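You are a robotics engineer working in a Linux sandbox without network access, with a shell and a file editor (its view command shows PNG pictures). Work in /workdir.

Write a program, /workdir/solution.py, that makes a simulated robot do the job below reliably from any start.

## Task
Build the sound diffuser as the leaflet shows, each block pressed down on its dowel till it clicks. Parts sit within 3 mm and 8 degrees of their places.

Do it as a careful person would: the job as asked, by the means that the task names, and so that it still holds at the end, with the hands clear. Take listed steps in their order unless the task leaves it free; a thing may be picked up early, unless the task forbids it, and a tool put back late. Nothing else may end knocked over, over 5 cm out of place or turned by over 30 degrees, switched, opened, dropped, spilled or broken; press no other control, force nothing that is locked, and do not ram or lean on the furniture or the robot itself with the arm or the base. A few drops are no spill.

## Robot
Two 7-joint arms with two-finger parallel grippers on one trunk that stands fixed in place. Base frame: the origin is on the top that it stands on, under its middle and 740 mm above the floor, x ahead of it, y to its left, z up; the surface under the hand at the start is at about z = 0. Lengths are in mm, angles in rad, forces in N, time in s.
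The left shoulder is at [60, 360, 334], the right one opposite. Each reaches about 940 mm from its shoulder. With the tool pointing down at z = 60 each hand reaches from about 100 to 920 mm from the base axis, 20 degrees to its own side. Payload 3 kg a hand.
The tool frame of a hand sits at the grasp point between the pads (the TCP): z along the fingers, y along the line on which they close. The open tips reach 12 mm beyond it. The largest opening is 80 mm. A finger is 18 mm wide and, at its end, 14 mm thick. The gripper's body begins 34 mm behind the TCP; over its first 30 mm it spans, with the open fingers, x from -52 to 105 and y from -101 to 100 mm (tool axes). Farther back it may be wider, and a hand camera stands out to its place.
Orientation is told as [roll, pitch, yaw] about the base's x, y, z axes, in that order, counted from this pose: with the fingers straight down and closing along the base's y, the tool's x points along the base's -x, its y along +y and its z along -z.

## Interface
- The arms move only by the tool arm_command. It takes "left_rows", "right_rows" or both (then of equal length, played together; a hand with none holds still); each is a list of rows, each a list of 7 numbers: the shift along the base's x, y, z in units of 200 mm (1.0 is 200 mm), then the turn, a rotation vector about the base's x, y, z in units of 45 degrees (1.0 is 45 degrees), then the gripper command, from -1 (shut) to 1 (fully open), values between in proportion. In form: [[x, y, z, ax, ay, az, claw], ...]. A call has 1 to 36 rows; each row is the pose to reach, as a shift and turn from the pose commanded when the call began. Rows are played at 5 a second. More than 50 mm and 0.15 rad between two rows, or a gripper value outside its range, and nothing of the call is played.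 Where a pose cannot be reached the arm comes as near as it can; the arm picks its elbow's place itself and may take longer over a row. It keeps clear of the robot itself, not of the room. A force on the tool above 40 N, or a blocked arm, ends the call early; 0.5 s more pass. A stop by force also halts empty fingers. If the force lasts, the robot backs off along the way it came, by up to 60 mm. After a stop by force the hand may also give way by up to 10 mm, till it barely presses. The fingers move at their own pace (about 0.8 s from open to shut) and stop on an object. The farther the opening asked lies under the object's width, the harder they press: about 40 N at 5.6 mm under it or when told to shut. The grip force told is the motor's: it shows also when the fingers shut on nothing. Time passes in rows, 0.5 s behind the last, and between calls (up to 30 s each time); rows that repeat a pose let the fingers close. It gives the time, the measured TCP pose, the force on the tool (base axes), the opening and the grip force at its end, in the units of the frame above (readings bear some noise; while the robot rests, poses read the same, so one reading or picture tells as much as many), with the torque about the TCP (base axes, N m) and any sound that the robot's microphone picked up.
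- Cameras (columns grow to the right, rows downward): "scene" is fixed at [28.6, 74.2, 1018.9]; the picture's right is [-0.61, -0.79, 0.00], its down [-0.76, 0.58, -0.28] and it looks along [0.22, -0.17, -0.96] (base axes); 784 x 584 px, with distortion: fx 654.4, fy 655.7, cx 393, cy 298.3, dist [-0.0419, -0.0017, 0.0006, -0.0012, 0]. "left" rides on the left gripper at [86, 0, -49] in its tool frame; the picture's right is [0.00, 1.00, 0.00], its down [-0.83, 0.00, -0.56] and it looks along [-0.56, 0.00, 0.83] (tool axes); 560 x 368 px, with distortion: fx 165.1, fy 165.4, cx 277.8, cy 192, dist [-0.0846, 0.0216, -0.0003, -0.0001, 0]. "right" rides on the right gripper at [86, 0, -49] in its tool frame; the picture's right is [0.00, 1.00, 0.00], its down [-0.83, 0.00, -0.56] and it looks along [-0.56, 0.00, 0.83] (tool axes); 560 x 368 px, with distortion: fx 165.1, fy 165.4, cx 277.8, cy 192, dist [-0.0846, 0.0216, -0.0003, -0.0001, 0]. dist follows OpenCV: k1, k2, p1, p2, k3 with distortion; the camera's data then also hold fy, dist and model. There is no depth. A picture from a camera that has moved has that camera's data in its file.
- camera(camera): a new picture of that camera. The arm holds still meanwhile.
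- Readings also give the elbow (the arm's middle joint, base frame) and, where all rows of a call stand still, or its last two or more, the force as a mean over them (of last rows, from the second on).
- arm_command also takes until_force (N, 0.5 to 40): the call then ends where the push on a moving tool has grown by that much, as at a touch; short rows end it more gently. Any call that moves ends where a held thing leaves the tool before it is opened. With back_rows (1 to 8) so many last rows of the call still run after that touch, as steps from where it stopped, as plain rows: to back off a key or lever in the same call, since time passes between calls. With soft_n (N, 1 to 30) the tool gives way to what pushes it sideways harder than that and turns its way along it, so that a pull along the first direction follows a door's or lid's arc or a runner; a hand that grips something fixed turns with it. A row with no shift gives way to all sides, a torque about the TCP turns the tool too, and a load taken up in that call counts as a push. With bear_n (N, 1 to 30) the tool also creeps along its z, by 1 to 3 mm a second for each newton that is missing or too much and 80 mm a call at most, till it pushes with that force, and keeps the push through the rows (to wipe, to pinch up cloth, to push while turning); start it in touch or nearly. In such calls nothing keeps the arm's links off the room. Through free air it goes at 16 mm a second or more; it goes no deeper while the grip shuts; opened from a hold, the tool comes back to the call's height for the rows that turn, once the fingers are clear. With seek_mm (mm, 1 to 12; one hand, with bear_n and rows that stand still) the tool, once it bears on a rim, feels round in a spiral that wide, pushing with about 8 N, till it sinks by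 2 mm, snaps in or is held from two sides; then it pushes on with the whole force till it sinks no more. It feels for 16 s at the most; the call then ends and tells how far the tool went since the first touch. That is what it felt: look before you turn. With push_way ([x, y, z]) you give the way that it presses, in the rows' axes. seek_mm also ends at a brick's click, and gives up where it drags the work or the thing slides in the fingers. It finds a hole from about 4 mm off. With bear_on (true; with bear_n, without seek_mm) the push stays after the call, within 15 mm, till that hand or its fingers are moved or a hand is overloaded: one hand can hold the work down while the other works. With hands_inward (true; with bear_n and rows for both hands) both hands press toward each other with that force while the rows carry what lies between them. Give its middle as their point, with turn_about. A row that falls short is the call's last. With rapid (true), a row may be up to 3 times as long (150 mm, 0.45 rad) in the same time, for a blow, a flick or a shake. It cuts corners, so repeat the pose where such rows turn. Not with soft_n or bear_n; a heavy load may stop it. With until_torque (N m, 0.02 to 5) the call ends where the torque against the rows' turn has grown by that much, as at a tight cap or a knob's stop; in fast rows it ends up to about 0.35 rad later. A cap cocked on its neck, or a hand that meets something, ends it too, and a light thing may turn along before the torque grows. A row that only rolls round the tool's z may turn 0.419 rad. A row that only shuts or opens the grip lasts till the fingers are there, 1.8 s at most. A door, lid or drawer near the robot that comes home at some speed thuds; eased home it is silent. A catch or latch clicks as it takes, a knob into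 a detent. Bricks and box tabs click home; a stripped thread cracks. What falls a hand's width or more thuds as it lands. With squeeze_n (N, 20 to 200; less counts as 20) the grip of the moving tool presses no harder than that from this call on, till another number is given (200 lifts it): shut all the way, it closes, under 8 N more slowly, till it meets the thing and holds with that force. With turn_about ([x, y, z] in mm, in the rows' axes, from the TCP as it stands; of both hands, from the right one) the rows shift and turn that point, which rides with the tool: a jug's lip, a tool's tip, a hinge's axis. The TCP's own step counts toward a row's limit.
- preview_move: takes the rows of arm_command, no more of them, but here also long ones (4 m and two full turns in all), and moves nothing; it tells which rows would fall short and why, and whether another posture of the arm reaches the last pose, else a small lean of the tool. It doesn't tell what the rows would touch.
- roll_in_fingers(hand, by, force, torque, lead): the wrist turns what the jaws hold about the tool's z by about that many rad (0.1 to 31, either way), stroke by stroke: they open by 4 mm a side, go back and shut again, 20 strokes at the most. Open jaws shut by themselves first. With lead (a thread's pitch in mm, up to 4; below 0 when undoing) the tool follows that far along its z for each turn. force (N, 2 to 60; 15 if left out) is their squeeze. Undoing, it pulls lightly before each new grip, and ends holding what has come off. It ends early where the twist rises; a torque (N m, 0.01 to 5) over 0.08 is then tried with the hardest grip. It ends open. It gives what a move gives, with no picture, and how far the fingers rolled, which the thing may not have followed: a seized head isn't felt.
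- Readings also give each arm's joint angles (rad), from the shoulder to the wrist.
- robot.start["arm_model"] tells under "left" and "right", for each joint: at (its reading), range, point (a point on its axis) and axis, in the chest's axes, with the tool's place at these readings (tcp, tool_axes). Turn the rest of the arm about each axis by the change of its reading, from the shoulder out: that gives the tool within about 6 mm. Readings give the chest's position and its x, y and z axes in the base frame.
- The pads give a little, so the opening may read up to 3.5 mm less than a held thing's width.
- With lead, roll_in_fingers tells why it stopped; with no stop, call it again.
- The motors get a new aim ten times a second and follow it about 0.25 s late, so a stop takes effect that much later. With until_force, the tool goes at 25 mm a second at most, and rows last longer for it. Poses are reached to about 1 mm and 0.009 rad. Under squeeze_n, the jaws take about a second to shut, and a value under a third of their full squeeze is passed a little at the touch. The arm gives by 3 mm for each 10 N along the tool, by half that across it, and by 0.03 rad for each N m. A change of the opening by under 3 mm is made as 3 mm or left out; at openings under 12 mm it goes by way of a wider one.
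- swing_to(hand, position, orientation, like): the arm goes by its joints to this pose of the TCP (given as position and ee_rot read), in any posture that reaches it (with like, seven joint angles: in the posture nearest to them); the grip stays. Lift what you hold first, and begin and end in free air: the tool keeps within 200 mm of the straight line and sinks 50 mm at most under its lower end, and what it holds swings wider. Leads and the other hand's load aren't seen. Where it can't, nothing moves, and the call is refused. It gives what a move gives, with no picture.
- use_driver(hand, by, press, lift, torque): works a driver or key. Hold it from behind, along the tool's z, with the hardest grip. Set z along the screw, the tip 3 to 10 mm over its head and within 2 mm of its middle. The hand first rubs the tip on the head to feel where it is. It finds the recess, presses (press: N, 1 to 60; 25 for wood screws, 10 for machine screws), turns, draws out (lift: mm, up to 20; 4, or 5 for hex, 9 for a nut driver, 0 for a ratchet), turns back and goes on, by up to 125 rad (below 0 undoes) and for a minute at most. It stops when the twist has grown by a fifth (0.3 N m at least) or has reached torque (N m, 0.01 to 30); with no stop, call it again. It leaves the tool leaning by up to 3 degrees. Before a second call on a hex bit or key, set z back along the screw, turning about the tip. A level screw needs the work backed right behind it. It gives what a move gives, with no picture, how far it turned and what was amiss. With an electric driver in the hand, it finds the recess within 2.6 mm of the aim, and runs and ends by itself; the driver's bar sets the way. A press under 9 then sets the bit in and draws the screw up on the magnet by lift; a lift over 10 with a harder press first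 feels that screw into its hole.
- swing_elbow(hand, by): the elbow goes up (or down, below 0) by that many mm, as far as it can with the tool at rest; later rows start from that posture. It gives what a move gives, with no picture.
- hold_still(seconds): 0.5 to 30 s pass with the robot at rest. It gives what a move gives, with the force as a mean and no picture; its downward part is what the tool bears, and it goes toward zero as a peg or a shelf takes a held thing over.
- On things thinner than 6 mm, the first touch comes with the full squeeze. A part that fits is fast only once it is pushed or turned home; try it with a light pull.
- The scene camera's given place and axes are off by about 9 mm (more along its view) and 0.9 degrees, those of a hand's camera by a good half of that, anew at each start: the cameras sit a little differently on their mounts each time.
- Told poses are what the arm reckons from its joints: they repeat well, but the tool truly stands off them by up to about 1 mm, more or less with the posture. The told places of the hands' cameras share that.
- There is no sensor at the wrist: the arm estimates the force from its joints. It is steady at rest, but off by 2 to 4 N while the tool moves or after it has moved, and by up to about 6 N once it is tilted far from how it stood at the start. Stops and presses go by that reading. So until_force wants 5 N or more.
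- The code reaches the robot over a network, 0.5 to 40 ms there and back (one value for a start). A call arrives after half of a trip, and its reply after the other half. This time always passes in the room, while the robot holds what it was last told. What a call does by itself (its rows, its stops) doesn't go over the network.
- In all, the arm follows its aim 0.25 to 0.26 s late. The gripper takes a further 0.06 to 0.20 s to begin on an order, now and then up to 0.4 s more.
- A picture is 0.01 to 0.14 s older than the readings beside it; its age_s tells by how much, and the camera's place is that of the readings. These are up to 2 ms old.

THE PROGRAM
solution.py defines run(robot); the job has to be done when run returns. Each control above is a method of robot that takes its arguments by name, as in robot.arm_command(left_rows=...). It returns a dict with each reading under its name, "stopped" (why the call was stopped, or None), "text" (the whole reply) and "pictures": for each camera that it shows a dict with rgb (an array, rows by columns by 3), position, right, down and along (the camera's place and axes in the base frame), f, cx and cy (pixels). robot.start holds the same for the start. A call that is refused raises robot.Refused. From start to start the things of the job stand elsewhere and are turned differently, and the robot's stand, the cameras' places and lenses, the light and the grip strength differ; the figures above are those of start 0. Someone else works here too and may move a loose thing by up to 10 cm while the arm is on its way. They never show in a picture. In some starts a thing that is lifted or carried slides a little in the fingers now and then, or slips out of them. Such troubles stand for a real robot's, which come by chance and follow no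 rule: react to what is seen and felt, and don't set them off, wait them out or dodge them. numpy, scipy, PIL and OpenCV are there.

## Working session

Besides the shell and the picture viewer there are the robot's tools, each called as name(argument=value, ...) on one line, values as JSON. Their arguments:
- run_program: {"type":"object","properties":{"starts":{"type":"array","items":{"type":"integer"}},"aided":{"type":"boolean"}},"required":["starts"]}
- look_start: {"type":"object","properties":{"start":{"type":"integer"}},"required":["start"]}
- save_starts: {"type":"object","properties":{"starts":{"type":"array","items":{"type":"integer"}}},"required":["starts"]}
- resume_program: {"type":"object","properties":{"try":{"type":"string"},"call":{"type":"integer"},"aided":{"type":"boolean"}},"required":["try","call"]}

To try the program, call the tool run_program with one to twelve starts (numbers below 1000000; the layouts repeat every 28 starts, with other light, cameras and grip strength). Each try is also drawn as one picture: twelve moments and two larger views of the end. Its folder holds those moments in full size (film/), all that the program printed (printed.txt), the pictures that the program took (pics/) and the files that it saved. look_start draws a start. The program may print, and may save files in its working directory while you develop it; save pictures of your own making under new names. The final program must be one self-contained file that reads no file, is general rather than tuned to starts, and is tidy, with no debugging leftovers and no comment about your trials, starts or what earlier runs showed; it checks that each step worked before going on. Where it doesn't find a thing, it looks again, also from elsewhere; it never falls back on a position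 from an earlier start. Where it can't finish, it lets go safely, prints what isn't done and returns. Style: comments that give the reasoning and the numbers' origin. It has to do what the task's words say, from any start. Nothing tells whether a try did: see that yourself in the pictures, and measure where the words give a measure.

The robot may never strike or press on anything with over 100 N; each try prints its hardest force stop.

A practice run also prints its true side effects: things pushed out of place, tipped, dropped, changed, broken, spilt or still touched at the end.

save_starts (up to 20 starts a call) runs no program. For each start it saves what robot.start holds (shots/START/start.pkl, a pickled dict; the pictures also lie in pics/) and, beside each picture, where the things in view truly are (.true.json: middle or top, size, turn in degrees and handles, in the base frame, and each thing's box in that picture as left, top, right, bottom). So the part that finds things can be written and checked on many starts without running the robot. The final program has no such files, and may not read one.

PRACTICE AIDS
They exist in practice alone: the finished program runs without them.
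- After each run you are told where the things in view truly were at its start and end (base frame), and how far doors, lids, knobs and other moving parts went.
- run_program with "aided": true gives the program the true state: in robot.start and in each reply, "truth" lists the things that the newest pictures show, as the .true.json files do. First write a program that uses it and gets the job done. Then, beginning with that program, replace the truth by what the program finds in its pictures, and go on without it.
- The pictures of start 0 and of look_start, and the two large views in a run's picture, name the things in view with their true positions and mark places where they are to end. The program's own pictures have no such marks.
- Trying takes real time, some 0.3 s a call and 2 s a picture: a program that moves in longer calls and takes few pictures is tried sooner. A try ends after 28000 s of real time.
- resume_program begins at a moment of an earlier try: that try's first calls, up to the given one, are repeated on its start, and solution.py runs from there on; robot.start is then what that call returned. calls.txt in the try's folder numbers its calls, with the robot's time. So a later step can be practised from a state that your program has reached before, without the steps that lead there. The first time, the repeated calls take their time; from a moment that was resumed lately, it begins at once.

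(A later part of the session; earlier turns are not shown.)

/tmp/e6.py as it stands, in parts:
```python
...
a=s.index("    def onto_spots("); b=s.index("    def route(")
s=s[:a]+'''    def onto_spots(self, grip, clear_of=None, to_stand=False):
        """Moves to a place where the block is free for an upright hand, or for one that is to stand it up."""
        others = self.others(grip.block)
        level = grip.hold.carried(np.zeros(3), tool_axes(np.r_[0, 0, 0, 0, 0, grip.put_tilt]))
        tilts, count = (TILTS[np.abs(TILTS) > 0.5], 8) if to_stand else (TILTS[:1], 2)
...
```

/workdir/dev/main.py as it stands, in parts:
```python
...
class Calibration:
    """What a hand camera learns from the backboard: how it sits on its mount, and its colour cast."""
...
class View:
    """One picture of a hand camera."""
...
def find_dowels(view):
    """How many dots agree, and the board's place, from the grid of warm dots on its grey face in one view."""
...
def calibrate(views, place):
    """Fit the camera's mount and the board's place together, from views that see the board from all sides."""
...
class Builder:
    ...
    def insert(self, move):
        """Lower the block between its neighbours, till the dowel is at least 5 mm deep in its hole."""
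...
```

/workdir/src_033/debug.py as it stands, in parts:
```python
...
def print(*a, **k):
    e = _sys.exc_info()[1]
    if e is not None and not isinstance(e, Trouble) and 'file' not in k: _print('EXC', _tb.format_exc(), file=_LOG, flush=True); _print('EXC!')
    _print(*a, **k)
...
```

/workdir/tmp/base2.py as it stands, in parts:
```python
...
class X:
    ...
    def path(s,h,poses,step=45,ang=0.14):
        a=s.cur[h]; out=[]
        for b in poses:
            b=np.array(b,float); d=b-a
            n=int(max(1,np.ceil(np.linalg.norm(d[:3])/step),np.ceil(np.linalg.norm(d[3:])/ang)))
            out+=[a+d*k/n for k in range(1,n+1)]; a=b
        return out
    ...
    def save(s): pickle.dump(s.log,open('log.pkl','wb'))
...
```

```bash
cd /workdir; ls runs/033_start81/pics | head -80; cat runs/033_start81/calls.txt | grep -n camera | head -50; sed -n 330,590p src/b_vision.py
```

```text
000_left.json
000_left.png
000_right.json
000_right.png
000_scene.json
000_scene.png
011_right.json
011_right.png
015_right.json
015_right.png
018_right.json
018_right.png
021_right.json
021_right.png
025_right.json
025_right.png
029_right.json
029_right.png
033_right.json
033_right.png
037_right.json
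037_right.png
040_right.json
040_right.png
044_right.json
044_right.png
047_right.json
047_right.png
051_right.json
051_right.png
054_right.json
054_right.png
057_right.json
057_right.png
061_right.json
061_right.png
065_right.json
065_right.png
072_right.json
072_right.png
076_right.json
076_right.png
079_right.json
079_right.png
082_right.json
082_right.png
090_right.json
090_right.png
093_right.json
093_right.png
097_right.json
097_right.png
101_right.json
101_right.png
105_right.json
105_right.png
108_right.json
108_right.png
111_right.json
111_right.png
115_right.json
115_right.png
118_right.json
118_right.png
122_right.json
122_right.png
125_right.json
125_right.png
129_right.json
129_right.png
132_right.json
132_right.png
136_right.json
136_right.png
139_right.json
139_right.png
142_right.json
142_right.png
146_right.json
146_right.png
9:9 19.7 s camera
12:12 22.7 s camera
15:15 25.6 s camera
18:18 27.7 s camera
21:21 30.8 s camera
24:24 33.8 s camera
27:27 39.3 s camera
30:30 45.3 s camera
33:33 48.8 s camera
36:36 52.1 s camera
39:39 55.0 s camera
42:42 58.6 s camera
45:45 60.6 s camera
48:48 63.5 s camera
51:51 66.5 s camera
54:54 71.9 s camera
60:60 80.5 s camera
63:63 83.4 s camera
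66:66 86.3 s camera
69:69 88.3 s camera
75:75 94.9 s camera
78:78 97.9 s camera
81:81 103.4 s camera
85:85 107.6 s camera
88:88 110.5 s camera
91:91 113.4 s camera
94:94 115.4 s camera
97:97 118.5 s camera
100:100 121.5 s camera
103:103 127.0 s camera
106:106 133.6 s camera
109:109 137.0 s camera
112:112 139.6 s camera
115:115 143.2 s camera
118:118 146.2 s camera
121:121 148.3 s camera
124:124 152.2 s camera
127:127 155.2 s camera
130:130 160.7 s camera
136:136 171.9 s camera
139:139 174.9 s camera
145:145 180.5 s camera
148:148 182.6 s camera
            contrast = 1 - light[:8].mean() / np.median(light[8:])
            pixels = facing * (view.focus[0] * 4 / distance) ** 2
            block.sure -= end * min(1, pixels / 5) * np.clip((contrast - 0.1) / 0.06, -1, 2)
    if block.sure < 0:
        block.axes, block.sure = block.axes * [1, -1, -1], -block.sure


def flat_spots(views, blocks, solids, corners):
    """Places to put a block down: no edge shows around them, and they lie amid things that stand on the bench."""
    plane = grid(*BENCH, 2, 4.0)
    weights = [view.sees(plane, solids, 4.0) * view.steepness(plane) for view in views]
    edges = sum(weight * np.linalg.norm(lookup(view.edge_map, view.project(plane)), axis=-1)
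                for view, weight in zip(views, weights))
    # Under a block it is flat, as the block stands there; and the edge of its shadow doesn't count.
    under = np.any([np.zeros(edges.shape)] + [block.distance(plane) < 13 for block in blocks if block.bottom < 7], 0)
    flat = under | (sum(weights) > 0.1) & (edges < 0.18 * sum(weights))
    flat &= ((plane[..., :2] > corners.min(0) - 35) & (plane[..., :2] < corners.max(0) + 35)).all(-1)
    room = 4 * cv2.distanceTransform(np.uint8(flat), cv2.DIST_L2, 5)
    return plane[::3, ::3][room[::3, ::3] > 31]     # half a block's diagonal is 27 mm


# ---------------------------------------------------------------------------------------- backboard

class Board:
    def __init__(self, place):
        self.place = np.array(place, float)     # x, y, yaw
        self.design = []                        # the kind of block for each cell, None where it stays empty
        self.seated = set()

    def carried(self, box, place=None):
        x, y, yaw = self.place if place is None else place
        return box.carried([x, y, 0], turn(yaw))

    def block(self, cell, place=None):
        kind = self.design[cell]
        return self.carried(Block(kind, CELLS[cell] + [0, 0, BOARD_TOP + HEIGHT[kind] / 2], np.eye(3)), place)

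    def blocks(self, place=None):
        return [self.block(cell, place) for cell in self.seated]

    def slab(self, top=BOARD_TOP):
        return self.carried(Box([0, 0, top / 2], [*BOARD_SIZE, top]))

    def dowels(self):
        """The bare dowels, as boxes so slim that a hand which keeps its margin from them just passes the real ones."""
        return [self.carried(Box(CELLS[cell] + [0, 0, 14], [4, 4, 28]))
                for kind in HEIGHT for cell in self.open_cells(kind)]

    def threaded(self, block):
        """The open cell on whose dowel the block sits, if there is one."""
        return next((cell for cell in self.open_cells(block.kind)
                     if block.axes[2, 2] > 0.99 and np.linalg.norm(block.centre - self.block(cell).centre) < 7), None)

    def open_cells(self, kind):
        return [cell for cell, wanted in enumerate(self.design) if wanted == kind and cell not in self.seated]

    def rims(self, cell):
        """For each height of the blocks beside the cell, tallest first: that height and the way away from them."""
        ways = {}
        for other in self.seated:
            away = turn(self.place[2]) @ (CELLS[cell] - CELLS[other]) / PITCH
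            if np.linalg.norm(away) < 1.5:
                height = HEIGHT[self.design[other]]
                ways[height] = ways.get(height, 0) + away[:2] * (np.linalg.norm(away) < 1.1)    # corners don't count
        return sorted(ways.items(), reverse=True)

    def model(self, others):
        """The board's edges for fit: its outline, the label, the dowels' tops and the seated blocks."""
        dowels = CELLS[[cell for cell in range(len(CELLS)) if not self.design or self.design[cell]]]
        edges = [Box([0, 0, BOARD_TOP], [*BOARD_SIZE, 0]).edges(7),
                 Box([-85.5, 0, BOARD_TOP + 0.3], [15.5, 102, 0]).edges(5),
                 *[(dowel + [0, 0, z] + radius * RING, np.roll(RING, -2, 0))
                   for dowel in dowels for radius, z in DOWEL_RIMS],
                 *[block.lid().edges(6) for block in self.blocks([0, 0, 0])]]
        points, ways = (np.vstack(part) for part in zip(*edges))

        def at(numbers):
            x, y, yaw, lift, roll, tilt = np.r_[numbers, 0, 0, 0][:6]
            axes = turn(yaw, roll, tilt)
            moved = (points - [0, 0, DOWEL_TOP]) @ axes.T + [x, y, DOWEL_TOP + lift]
            seated = [block.carried([0, 0, lift], np.eye(3)) for block in self.blocks(numbers[:3])]
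            return moved, ways @ axes.T, seated + others
        return at

    def search(self, views, model, reach, count):
        """The board's place and its agreement, fitted from the best few guesses within reach of the last place."""
        points, ways, boxes = model(self.place)
        middle, shown = np.array([*self.place[:2], 0]), [np.flatnonzero(view.sees(points, boxes)) for view in views]
        shown = [k[::1 + len(k) * len(views) // 150] for k in shown]
        shifts = grid(-reach, reach + 1, -reach, reach + 1, 0, 2.5).reshape(-1, 3)
        spins = np.arange(-(reach // 5), reach // 5 + 1) * 0.025
        support = np.array([sum(view.support(middle + shifts[:, None] + (points[k] - middle) @ axes.T,
                                             ways[k] @ axes.T).sum(-1) for view, k in zip(views, shown))
                            for axes in turn(spins)])
        guesses, left = [self.place], support.max(0)
        for _ in range(count):
            best = left.argmax()
            guesses.append(self.place + [*shifts[best, :2], spins[support[:, best].argmax()]])
            left[np.linalg.norm(shifts - shifts[best], axis=1) < 6] = -np.inf
        # The board lies flat, but the arm's own errors make it seem to stand a little higher or to lean.
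        fits = [fit(views, model, [*guess, 0, 0, 0], (2, 2, 0.02, 0.7, 0.003, 0.003)) for guess in guesses]
        numbers, agreement = max(fits, key=lambda fitted: fitted[1])
        return numbers[:3], agreement

    def follow(self, views, others):
        """Measure the board's place anew: it is loose and slides when pushed. Returns whether it was seen."""
        model = self.model(others)
        place, agreement = self.search(views, model, 15, 2)
        # A grid that is off by whole cells agrees by up to 0.5, too. So below that the board may have been moved,
        # which is by 10 cm at most.
        if agreement < 0.5:
            far, far_agreement = self.search(views, model, 105, 12)
            if far_agreement > max(agreement + 0.08, 0.42):
                place, agreement = far, far_agreement
        if agreement > 0.3:
            self.place = place
        return agreement > 0.3


def find_dowels(view):
    """How many dots agree, and the board's place, from the grid of warm dots on its grey face in one view."""
    step, rim = 2.0, 52     # the rim, in steps, is wider than the grid's half diagonal of 102 mm
    plane = grid(*BENCH, DOWEL_TOP - 2, step)
    colour = view.colour(plane) + 8
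    warm = cv2.GaussianBlur(np.log(colour[..., 0] / colour[..., 2]), (0, 0), 1.0)
    around = cv2.dilate(warm, cv2.circle(np.zeros((15, 15), np.uint8), (7, 7), 7, 1))
    dots = np.float32(ramp(warm - around, 0, 0.12) * view.sees(plane))
    dots = np.pad(cv2.GaussianBlur(cv2.dilate(dots, np.ones((3, 3))), (0, 0), 1.0), rim)
    best = (0, None)
    for yaw in np.radians(np.arange(-90, 90, 2)):
        offsets = np.round((CELLS @ turn(yaw).T)[:, :2] / step).astype(int) + rim
        count = sum(dots[i:i + plane.shape[0], j:j + plane.shape[1]] for i, j in offsets)
        if count.max() > best[0]:
            best = count.max(), np.r_[plane[np.unravel_index(count.argmax(), count.shape)][:2], yaw]
    return best


def calibrate(views, place):
    """Fit the camera's mount and the board's place together, from views that see the board from all sides."""
    calibration = views[0].calibration
    calibration.mount = np.zeros(6)
    # First guess: a camera that sits off its told place sees the board off by as much, whichever way it faces.
    grids = [find_dowels(view) for view in views]
    enough = max(10, 0.85 * max(count for count, _ in grids))   # a part of the grid fits at several places
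    sightings = [(view, found) for view, (count, found) in zip(views, grids)
                 if count > enough and np.linalg.norm(found[:2] - place[:2]) < 30]
    if len(sightings) < 3:
        return None
    slopes = np.vstack([np.c_[np.eye(2), -view.told_axes[:2]] for view, _ in sightings])
    seen = np.concatenate([found[:2] for _, found in sightings])
    x, y, *shift = np.linalg.solve(slopes.T @ slopes + np.diag([0, 0, 0.02, 0.02, 0.02]), slopes.T @ seen)
    outline = Board(place).model([])

    def model(numbers):
        calibration.mount = numbers[3:]
        return outline(numbers[:3])

    def best(guesses, reaches):
        spread = [5, 5, 0.03, 7, 7, 7, 0.01, 0.01, 0.01]    # a hand's camera sits off by some 5 mm and 0.01 rad
        return max((fit(views, model, guess, spread, reaches) for guess in guesses), key=lambda fitted: fitted[1])

    numbers = np.r_[x, y, place[2], shift, 0, 0, 0]
    for _ in range(3):
        # The dowels look the same from both ends; the label and the rim beside it tell the ends apart.
        other_end = numbers + np.r_[2 * CELLS.mean(0)[0] * turn(numbers[2])[:2, 0], np.pi, np.zeros(6)]
        numbers, _ = best([numbers, other_end], (4, 3, 2, 1.5))
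        # A camera that is turned looks much like one that is shifted, and a fit can stick between the two. So it
        # starts again from several turns, each with the shift that makes up for it at a distance of 270 mm.
        turns = grid(-0.01, 0.011, -0.01, 0.011, 0, 0.01).reshape(-1, 3) - numbers[6:]
        numbers, agreement = best([numbers + np.r_[0, 0, 0, np.cross([0, 0, 270], by), by]
                                   for by in [np.zeros(3), *turns]], (2, 2, 1.5, 1.5))
    numbers[2] = wrap(numbers[2])
    calibration.mount = numbers[3:]
    bare = (CELLS[[0, 1, 2, 3, 5, 6, 7, 8, 10, 11, 12, 13]] + [-PITCH / 2, -PITCH / 2, BOARD_TOP]) @ turn(numbers[2]).T
    calibration.board_colour = np.median(views[0].colour(bare + [*numbers[:2], 0]), 0)
    return numbers[:3] if agreement > 0.33 else None


# ---------------------------------------------------------------------------------------- leaflet

# The printed plan's colours relative to the paper: log(red / green), log(green / blue), log(green).
INKS = {'pale': (0.14, 0.33, -0.5), 'honey': (0.48, 0.61, -0.9), 'red': (0.75, 0.01, -1.5),
        'dark': (0.06, 0.01, -1.5), None: (-0.1, -0.04, -0.9)}


def triangulate(views):
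    """Points in space from the features that two views share; most of them are the leaflet's print."""
    sift, marks, points = cv2.SIFT_create(contrastThreshold=0.02), [], [np.zeros((0, 3))]
    for view in views:
        keys, looks = sift.detectAndCompute(np.uint8(255 * np.sqrt(view.rgb.mean(2) / 255)), None)
        if len(keys) > 1:
            marks.append((view.eye, view.rays(np.array([key.pt for key in keys])), looks))
    for (eye, rays, looks), (eye2, rays2, looks2) in itertools.combinations(marks, 2):
        matches = [a for a, b in cv2.BFMatcher().knnMatch(looks, looks2, k=2) if a.distance < 0.8 * b.distance]
        a, b = rays[[m.queryIdx for m in matches]], rays2[[m.trainIdx for m in matches]]
        normal = np.cross(a, b)
        size = np.linalg.norm(normal, axis=1) + 1e-9
        length = (np.cross(eye2 - eye, b) * normal).sum(1) / size ** 2
        meet = (np.abs(normal @ (eye2 - eye)) / size < 2) & (size > 0.15) & (length > 0)
        points.append(eye + a[meet] * length[meet, None])
    return np.vstack(points)


def find_sheet(views):
    """The steep plane with the most features on it: a point at its foot, and its axes (right, up, front)."""
    points = triangulate(views)
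    points = points[(points[:, 2] > 20) & (points[:, 2] < 400) & (points[:, 0] > 200) & (points[:, 0] < 900)]
    if len(points) < 30:
        return None
    trios = points[np.random.default_rng(0).integers(len(points), size=(800, 3))]
    normals = unit(np.cross(trios[:, 1] - trios[:, 0], trios[:, 2] - trios[:, 0]))
    near = (np.abs(((points - trios[:, :1]) * normals[:, None]).sum(-1)) < 3) & (np.abs(normals[:, :1]) > 0.5)
    on = points[near[near.sum(1).argmax()]]
    if len(on) < 25:
        return None
    front = np.linalg.svd(on - on.mean(0), full_matrices=False)[2][2]
    front *= -np.sign(front[0])
    right = unit(np.cross([0, 0, 1], front))
    up = np.cross(front, right)
    return on.mean(0) - up * on.mean(0)[2] / up[2], np.array([right, up, front]).T


def read_leaflet(views):
    """The plan in the leaflet's panel "from above" as a list of kinds, and the sheet as a box; or None."""
    sheet = find_sheet(views)
    if sheet is None:
        return None
    foot, axes = sheet
    flat = grid(-300, 0, -420, 420, 0, 1.0)     # an A3 sheet, wherever on it the features were
    points = foot + flat[..., 1:2] * axes[:, 0] - flat[..., :1] * axes[:, 1]
    # Each view counts by the square of the pixels that it has for a square millimetre of the sheet.
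    pixels = [(view.eye - foot) @ axes[:, 2] / np.linalg.norm(points - view.eye, axis=-1) ** 3 for view in views]
    weights = [(view.sees(points) * density ** 2)[..., None] for view, density in zip(views, pixels)]
    image = sum(weight * view.colour(points) for view, weight in zip(views, weights)) / (sum(weights) + 1e-20)
    image = np.float32(np.log(image + 3))
    mean = cv2.blur(image, (13, 13))
    rough = np.sqrt(np.maximum(cv2.blur(image * image, (13, 13)) - mean * mean, 0).sum(2))
    neighbours = [(a, b) for a, b in itertools.combinations(range(len(CELLS)), 2)
                  if np.linalg.norm(CELLS[a] - CELLS[b]) < PITCH + 1]
    best = (0,)
    for pitch in np.arange(18, 24, 0.5):    # the panel is where even squares differ from their neighbours
        height, width = image.shape[0] - int(3 * pitch) - 1, image.shape[1] - int(4 * pitch) - 1
        cuts = [np.s_[round(row * pitch):, round(column * pitch):] for row in range(4) for column in range(5)]
        inks, roughs = ([layer[cut][:height:2, :width:2] for cut in cuts] for layer in (mean, rough))
        score = np.mean([np.minimum(np.linalg.norm(inks[a] - inks[b], axis=2), 0.5) / (roughs[a] + roughs[b] + 0.1)
                         for a, b in neighbours], 0)
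        i, j = np.unravel_index(score.argmax(), score.shape)
        if score[i, j] > best[0]:
            best = score[i, j], 2 * i, 2 * j, pitch, np.array([ink[i, j] for ink in inks])
    _, i, j, pitch, colours = best
    colours -= np.percentile(mean[max(i - 40, 0):i + 100, max(j - 40, 0):j + 120], 90, axis=(0, 1))
    tones = np.c_[colours[:, 0] - colours[:, 1], colours[:, 1] - colours[:, 2], colours[:, 1]]
    misses = np.linalg.norm((tones[:, None] - np.array(list(INKS.values()))) * [1, 1, 0.15], axis=-1)
    if misses.min(1).max() > 0.2:
        return None
    # The panel's middle is printed 125 mm right of the sheet's middle.
    centre = foot + (j + 2 * pitch - 420 - 125) * axes[:, 0] + 150 * axes[:, 1] - 10 * axes[:, 2]
    return [list(INKS)[k] for k in misses.argmin(1)], Box(centre, [440, 310, 30], axes)
```

View /workdir/runs/033_start81/film.png

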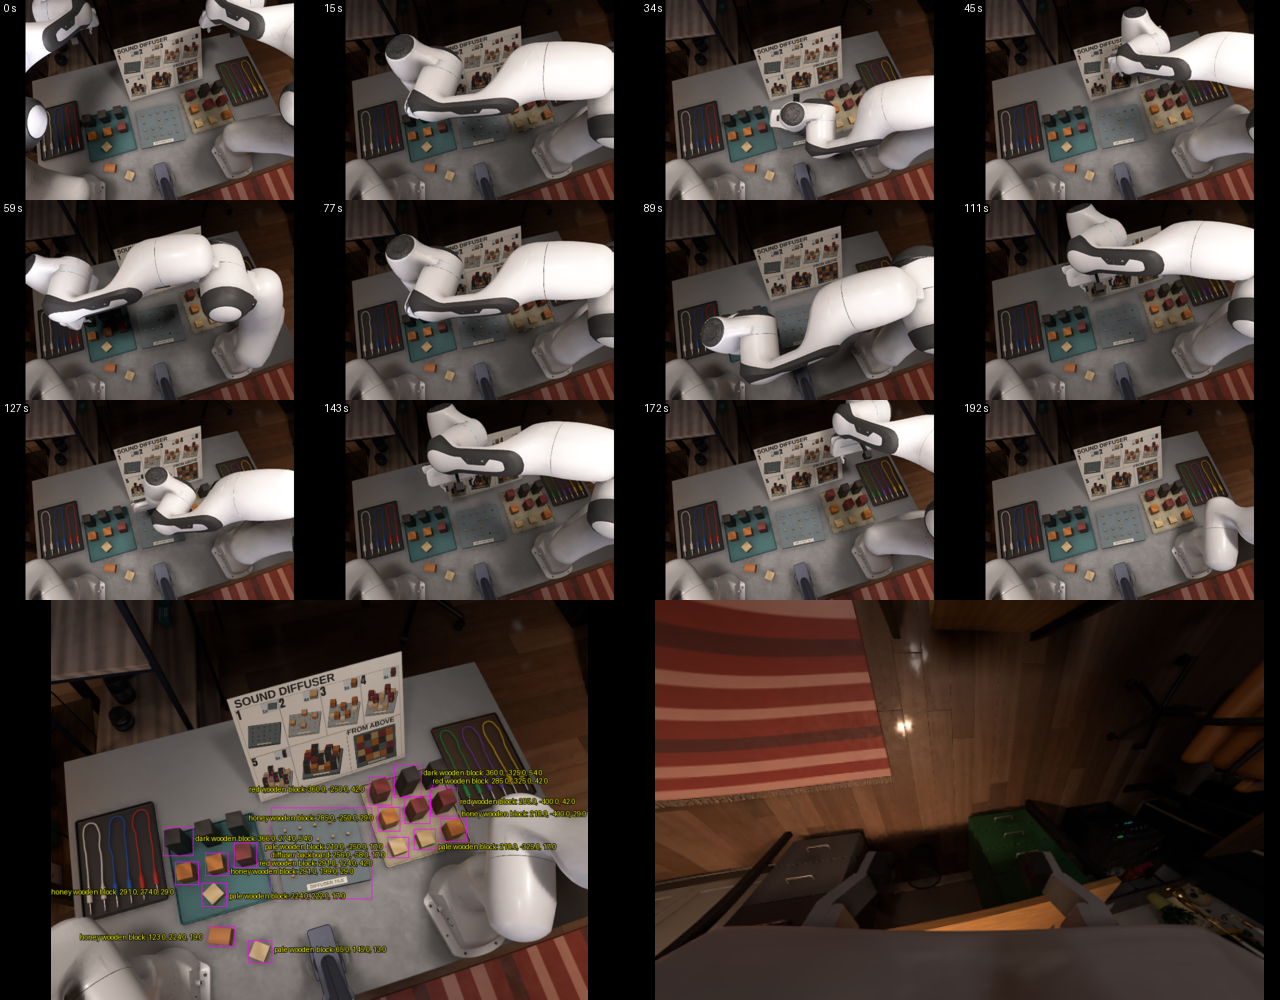

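```bash
cd /workdir; cat runs/033_start81/pics/011_right.json; ls dev; cat > dev/r81.py <<'EOF'
import sys, json, glob, numpy as np, cv2
sys.path.insert(0,'/workdir/dev')
import main as M
from PIL import Image
def load(run, name):
    cal = M.Calibration(); out=[]
    for f in sorted(glob.glob(f'/workdir/runs/{run}/pics/*_{name}.json')):
        if '000_' in f: continue
        d=json.load(open(f)); d['rgb']=np.array(Image.open(f[:-5]+'.png').convert('RGB'))
        v=M.View(d,cal,[]); v.name=f.split('/')[-1]; out.append(v)
    return out
if __name__=='__main__':
    V=load('033_start81','right')
    for v in V[:16]:
        c,p=M.find_dowels(v); print(v.name, v.told_eye.round(), '%.1f'%c, p.round(2))
    im=np.vstack([np.hstack([np.array(Image.open('/workdir/runs/033_start81/pics/'+v.name[:-5]+'.png').convert('RGB')) for v in V[k:k+2]]) for k in (0,2,4)])
    Image.fromarray(im).save('/workdir/tmp/a.png')
EOF
python dev/r81.py
```

```text
{"position": [340.6, -330.1, 388.8], "right": [0.0044, 1.0, 0.0033], "down": [0.987, -0.0049, 0.1606], "along": [0.1606, 0.0025, -0.987], "f": 165.1, "cx": 277.8, "cy": 192.0, "fy": 165.4, "dist": [-0.0846, 0.0216, -0.0003, -0.0001, 0], "model": "radial", "age_s": 0.127}ac.py
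b1.py
c1.py
c2.py
c3.py
c3l.py
c4.py
c5.py
c6.py
c7.py
cl.py
d1.py
d2.py
d3.py
d4.py
data.py
f1.py
fin.py
fp.py
g1.py
g2.py
h1.py
h2.py
h3.py
h4.py
ik1.py
ik2.py
ik3.py
ik4.py
kin.py
lp.py
main.py
mc.py
mc2.py
nc.py
o1.py
o2.py
o3.py
o4.py
o5.py
o6.py
o7.py
o8.py
p1.py
p2.py
p3.py
q5.py
r1.py
rg.py
s1.py
s2.py
s3.py
st.py
t1.py
t10.py
t11.py
t12.py
t2.py
t3.py
t4.py
t5.py
t6.py
t7.py
t8.py
t9.py
011_right.json [ 341. -330.  389.] 16.4 [ 2.58e+02 -7.20e+01 -7.00e-02]
015_right.json [290.   1. 419.] 17.3 [ 2.54e+02 -5.60e+01 -7.00e-02]
018_right.json [291. 130. 379.] 15.6 [ 2.56e+02 -5.20e+01 -7.00e-02]
021_right.json [170.  60. 339.] 13.6 [242.  -42.    1.5]
025_right.json [ 254. -116.  248.] 15.0 [ 2.56e+02 -6.20e+01 -7.00e-02]
029_right.json [304. -55. 248.] 14.2 [ 2.6e+02 -5.8e+01 -7.0e-02]
033_right.json [214. -54. 238.] 13.8 [ 2.56e+02 -5.60e+01 -7.00e-02]
037_right.json [ 330. -160.  329.] 16.0 [ 2.6e+02 -6.4e+01 -7.0e-02]
040_right.json [ 220. -570.  358.] 3.8 [ 386.  -158.     1.5]
044_right.json [ 340. -330.  388.] 16.7 [ 2.58e+02 -7.20e+01 -7.00e-02]
047_right.json [290.   1. 419.] 17.4 [ 2.54e+02 -5.60e+01 -7.00e-02]
051_right.json [291. 130. 378.] 15.9 [ 2.56e+02 -5.20e+01 -7.00e-02]
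054_right.json [171.  60. 338.] 13.1 [240.  -40.    1.5]
057_right.json [ 263. -104.  248.] 14.7 [ 2.56e+02 -6.20e+01 -7.00e-02]
061_right.json [312. -43. 249.] 13.9 [ 2.6e+02 -5.6e+01 -7.0e-02]
065_right.json [222. -44. 239.] 14.5 [ 2.56e+02 -5.60e+01 -7.00e-02]
```

View /workdir/tmp/a.png

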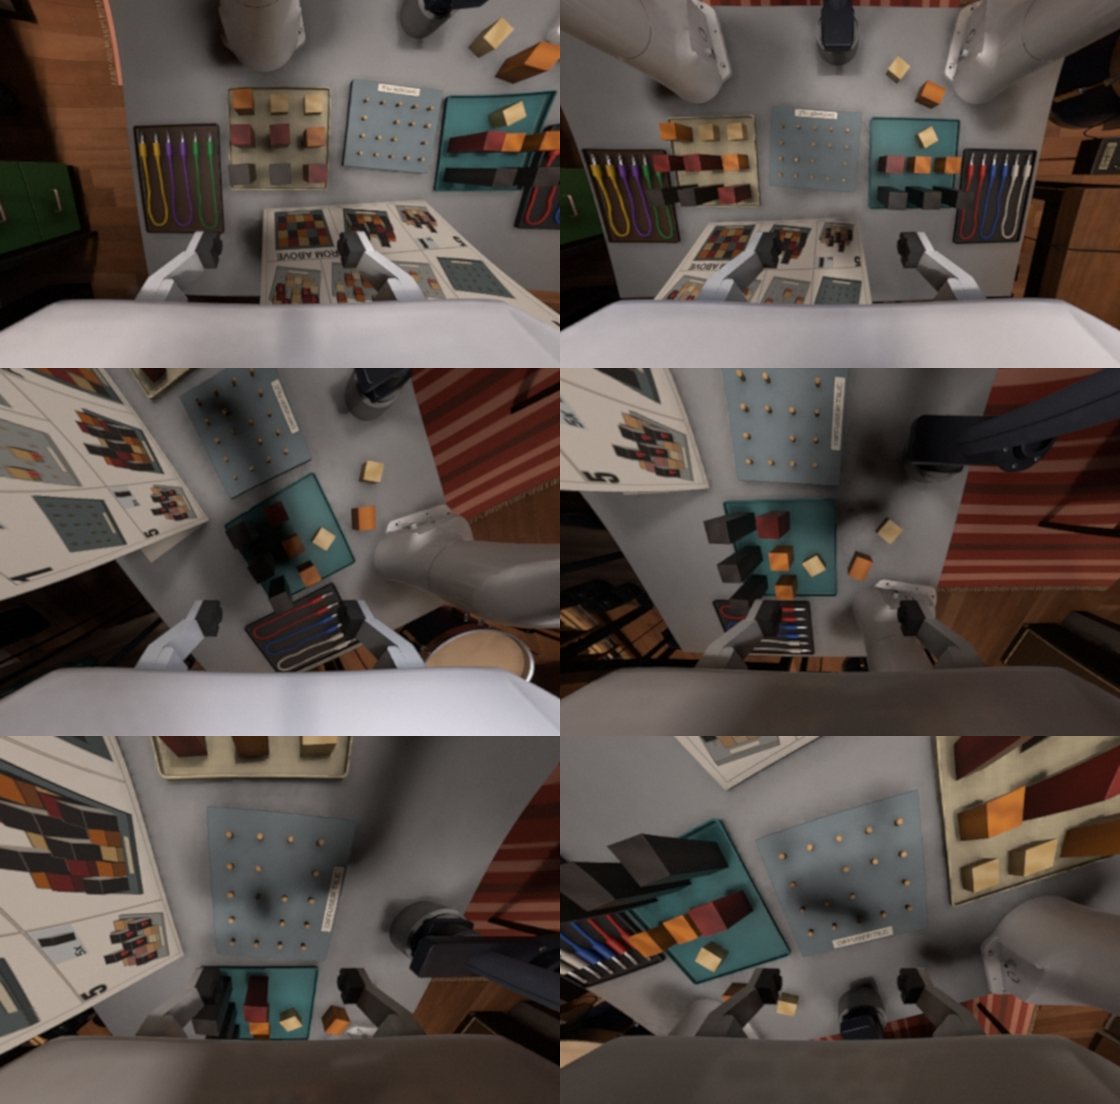

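```bash
cd /workdir; cat > dev/r81b.py <<'EOF'
import sys; sys.path.insert(0,'/workdir/dev')
from r81 import *
np.set_printoptions(precision=3,suppress=True,linewidth=200)
V=load('033_start81','right')
_fit=M.fit
def fit(*a,**k):
    r=_fit(*a,**k); print('   fit',r[0],'%.3f'%r[1]); return r
M.fit=fit
for own in (V[0:7],V[9:16]):
    count, place = max((M.find_dowels(view) for view in own[1:4]), key=lambda found: found[0])
    print(count,place)
    print(M.calibrate(own[1:],place))
EOF
python dev/r81b.py
```

```text
17.27425 [254.   -56.    -0.07]
   fit [256.404 -54.529  -0.076  -1.224  -3.182  21.636   0.002   0.      0.006] 0.093
   fit [268.118 -53.263   3.065   2.226  -1.619  17.023  -0.004  -0.002   0.006] 0.085
   fit [256.555 -54.772  -0.081  -1.35   -2.974  21.868   0.002  -0.      0.006] 0.092
   fit [256.626 -54.962  -0.083   0.668  -4.073  21.804  -0.002  -0.008   0.005] 0.091
   fit [256.504 -54.442  -0.084  -1.663  -5.716  21.346  -0.009   0.002   0.006] 0.092
   fit [256.544 -54.269  -0.081  -3.583  -5.351  21.511  -0.008   0.01    0.006] 0.091
   fit [256.65  -55.053  -0.083   0.638  -3.46   21.967   0.     -0.008   0.004] 0.092
   fit [256.73  -54.724  -0.082  -0.943  -3.04   22.23    0.002  -0.001   0.003] 0.092
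   fit [256.784 -54.167  -0.079  -3.451  -3.246  22.382   0.001   0.01    0.004] 0.091
   fit [256.675 -54.346  -0.089   2.229   1.331  22.846   0.02   -0.015   0.005] 0.094
   fit [256.806 -54.539  -0.08   -1.491  -2.275  22.573   0.005   0.001   0.003] 0.092
   fit [256.843 -53.968  -0.076  -3.308  -2.17   22.634   0.006   0.009   0.003] 0.092
   fit [258.135 -55.416  -0.09    2.553   3.284  26.305   0.031  -0.018  -0.   ] 0.105
   fit [272.591 -54.107   3.051   2.117   2.205  19.126   0.01   -0.019   0.005] 0.089
   fit [258.513 -55.662  -0.087   3.064   3.367  27.24    0.032  -0.02   -0.003] 0.106
   fit [258.141 -55.041  -0.086   1.626  -8.972  25.948  -0.012  -0.012  -0.003] 0.079
   fit [258.574 -54.786  -0.086  -1.794 -10.214  25.706  -0.019   0.002  -0.004] 0.081
   fit [258.551 -54.926  -0.096  -6.247  -8.756  25.9    -0.013   0.012   0.005] 0.078
   fit [257.619 -55.042  -0.085   0.812  -2.973  24.133   0.005  -0.009   0.002] 0.087
   fit [257.924 -55.134  -0.095  -2.53   -4.604  24.319  -0.001   0.003   0.002] 0.082
   fit [258.925 -54.919  -0.095  -6.137  -5.58   25.476  -0.004   0.014   0.002] 0.079
   fit [259.202 -55.686  -0.086   1.762   1.559  28.093   0.027  -0.016  -0.004] 0.103
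   fit [259.741 -55.422  -0.086  -1.441   0.143  27.748   0.023  -0.003  -0.005] 0.097
   fit [259.825 -55.654  -0.085  -4.351  -0.532  26.506   0.02    0.006  -0.002] 0.095
   fit [258.86  -55.829  -0.087   3.512   3.156  27.816   0.032  -0.023  -0.005] 0.106
   fit [274.17  -55.434   3.051   4.277   4.896  25.445   0.028  -0.025  -0.005] 0.087
   fit [258.88  -55.826  -0.087   3.537   2.975  27.817   0.032  -0.023  -0.005] 0.106
   fit [259.641 -55.451  -0.075  -0.04  -10.059  26.744  -0.02   -0.007  -0.007] 0.083
   fit [259.699 -55.397  -0.078  -2.277  -9.035  27.02   -0.016   0.002  -0.007] 0.081
   fit [259.76  -55.089  -0.096  -6.661  -8.33   26.85   -0.013   0.011   0.001] 0.077
   fit [258.938 -55.75   -0.088   0.164  -3.145  26.741   0.007  -0.008  -0.   ] 0.079
   fit [258.739 -55.911  -0.09   -2.105  -4.081  26.189   0.003   0.001   0.   ] 0.079
   fit [259.07  -55.255  -0.097  -7.254  -5.998  26.056  -0.005   0.018   0.003] 0.079
   fit [259.378 -55.524  -0.085   1.552   1.353  28.327   0.027  -0.015  -0.005] 0.103
   fit [259.727 -55.596  -0.086  -1.377   0.147  27.875   0.023  -0.003  -0.005] 0.097
   fit [259.934 -55.697  -0.083  -4.56   -0.842  26.473   0.019   0.007  -0.003] 0.095
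None
10.679518 [262.   -44.    -0.07]
None
```

View /workdir/runs/033_start84/film.png

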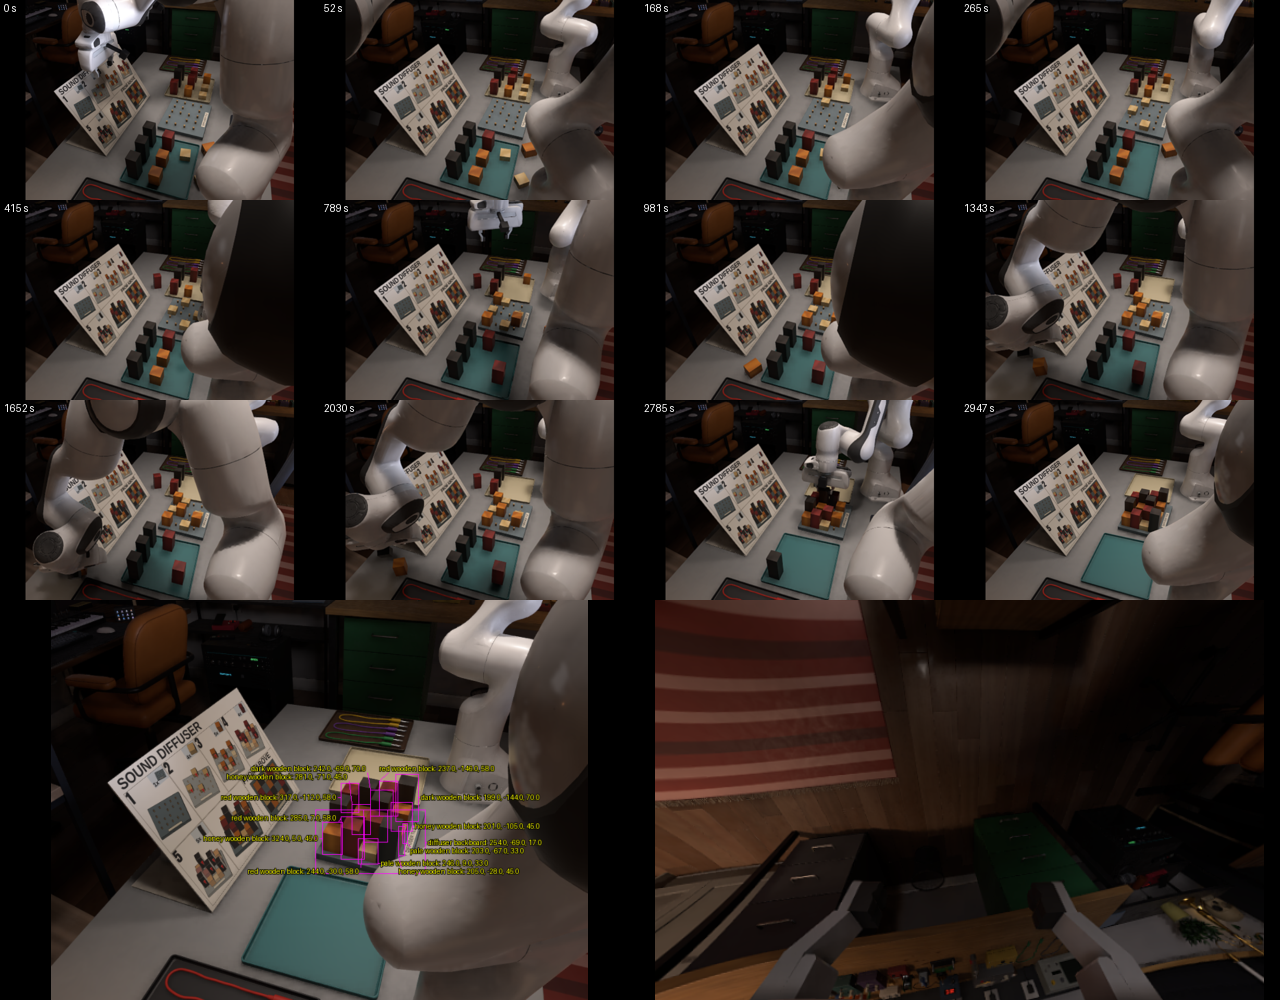

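```bash
cd /workdir; cat dev/fp.py; head -30 runs/033_start84/calls.txt; grep -v -E "arm_command$|camera$|preview_move$|swing_to$" runs/033_start84/calls.txt | head; awk '{print $4}' runs/033_start84/calls.txt | sort | uniq -c; ls runs/033_start84/pics | wc -l; ls runs/033_start84/film; du -sh runs; ls runs | wc -l
```

```text
import sys,json,glob,os,numpy as np
from scipy.spatial.transform import Rotation
np.set_printoptions(precision=0,suppress=True,linewidth=200)
def pics(run):
    F=sorted(glob.glob(f'/workdir/runs/{run}/pics/*.json'),key=lambda f:int(os.path.basename(f).split('_')[0]))
    return [(os.path.basename(f)[:-5],json.load(open(f))) for f in F if 'true' not in f]
if __name__=='__main__':
    calls=[l.split() for l in open(f'/workdir/runs/{sys.argv[1]}/calls.txt')]
    cams=[c for c in calls if c[3]=='camera']; P=[p for p in pics(sys.argv[1]) if not p[0].startswith('000')]
    print(len(cams),len(P))
    for c,(n,j) in list(zip(cams,P))[int(sys.argv[2]):int(sys.argv[3])]:
        r,d,a=(np.array(j[k]) for k in ('right','down','along')); y=r; x=-.83*d-.56*a; z=-.56*d+.83*a
        tcp=np.array(j['position'])-86*x+49*z
        ang=Rotation.from_matrix(np.array([x,y,z]).T@np.diag([-1,1,-1])).as_euler('ZXY',degrees=True)
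        print(c[0],c[1],n,tcp,ang)
1 4.4 s arm_command
2 8.3 s swing_to
3 11.0 s arm_command
4 11.1 s preview_move
5 13.4 s arm_command
6 13.4 s camera
7 13.5 s preview_move
8 16.4 s arm_command
9 16.4 s camera
10 16.5 s preview_move
11 19.2 s arm_command
12 19.3 s camera
13 19.4 s preview_move
14 21.3 s arm_command
15 21.3 s camera
16 22.1 s preview_move
17 24.2 s arm_command
18 25.5 s swing_to
19 25.6 s preview_move
20 27.9 s arm_command
21 27.9 s camera
22 28.0 s preview_move
23 30.9 s arm_command
24 31.0 s camera
25 31.1 s preview_move
26 36.4 s arm_command
27 36.4 s camera
28 40.5 s preview_move
29 44.3 s arm_command
30 48.4 s swing_to
    843 arm_command
    334 camera
   1210 preview_move
     61 swing_to
674
00_0s.png
01_52s.png
02_168s.png
03_265s.png
04_415s.png
05_789s.png
06_981s.png
07_1343s.png
08_1652s.png
09_2030s.png
10_2785s.png
11_2947s.png
13G	runs
129
```

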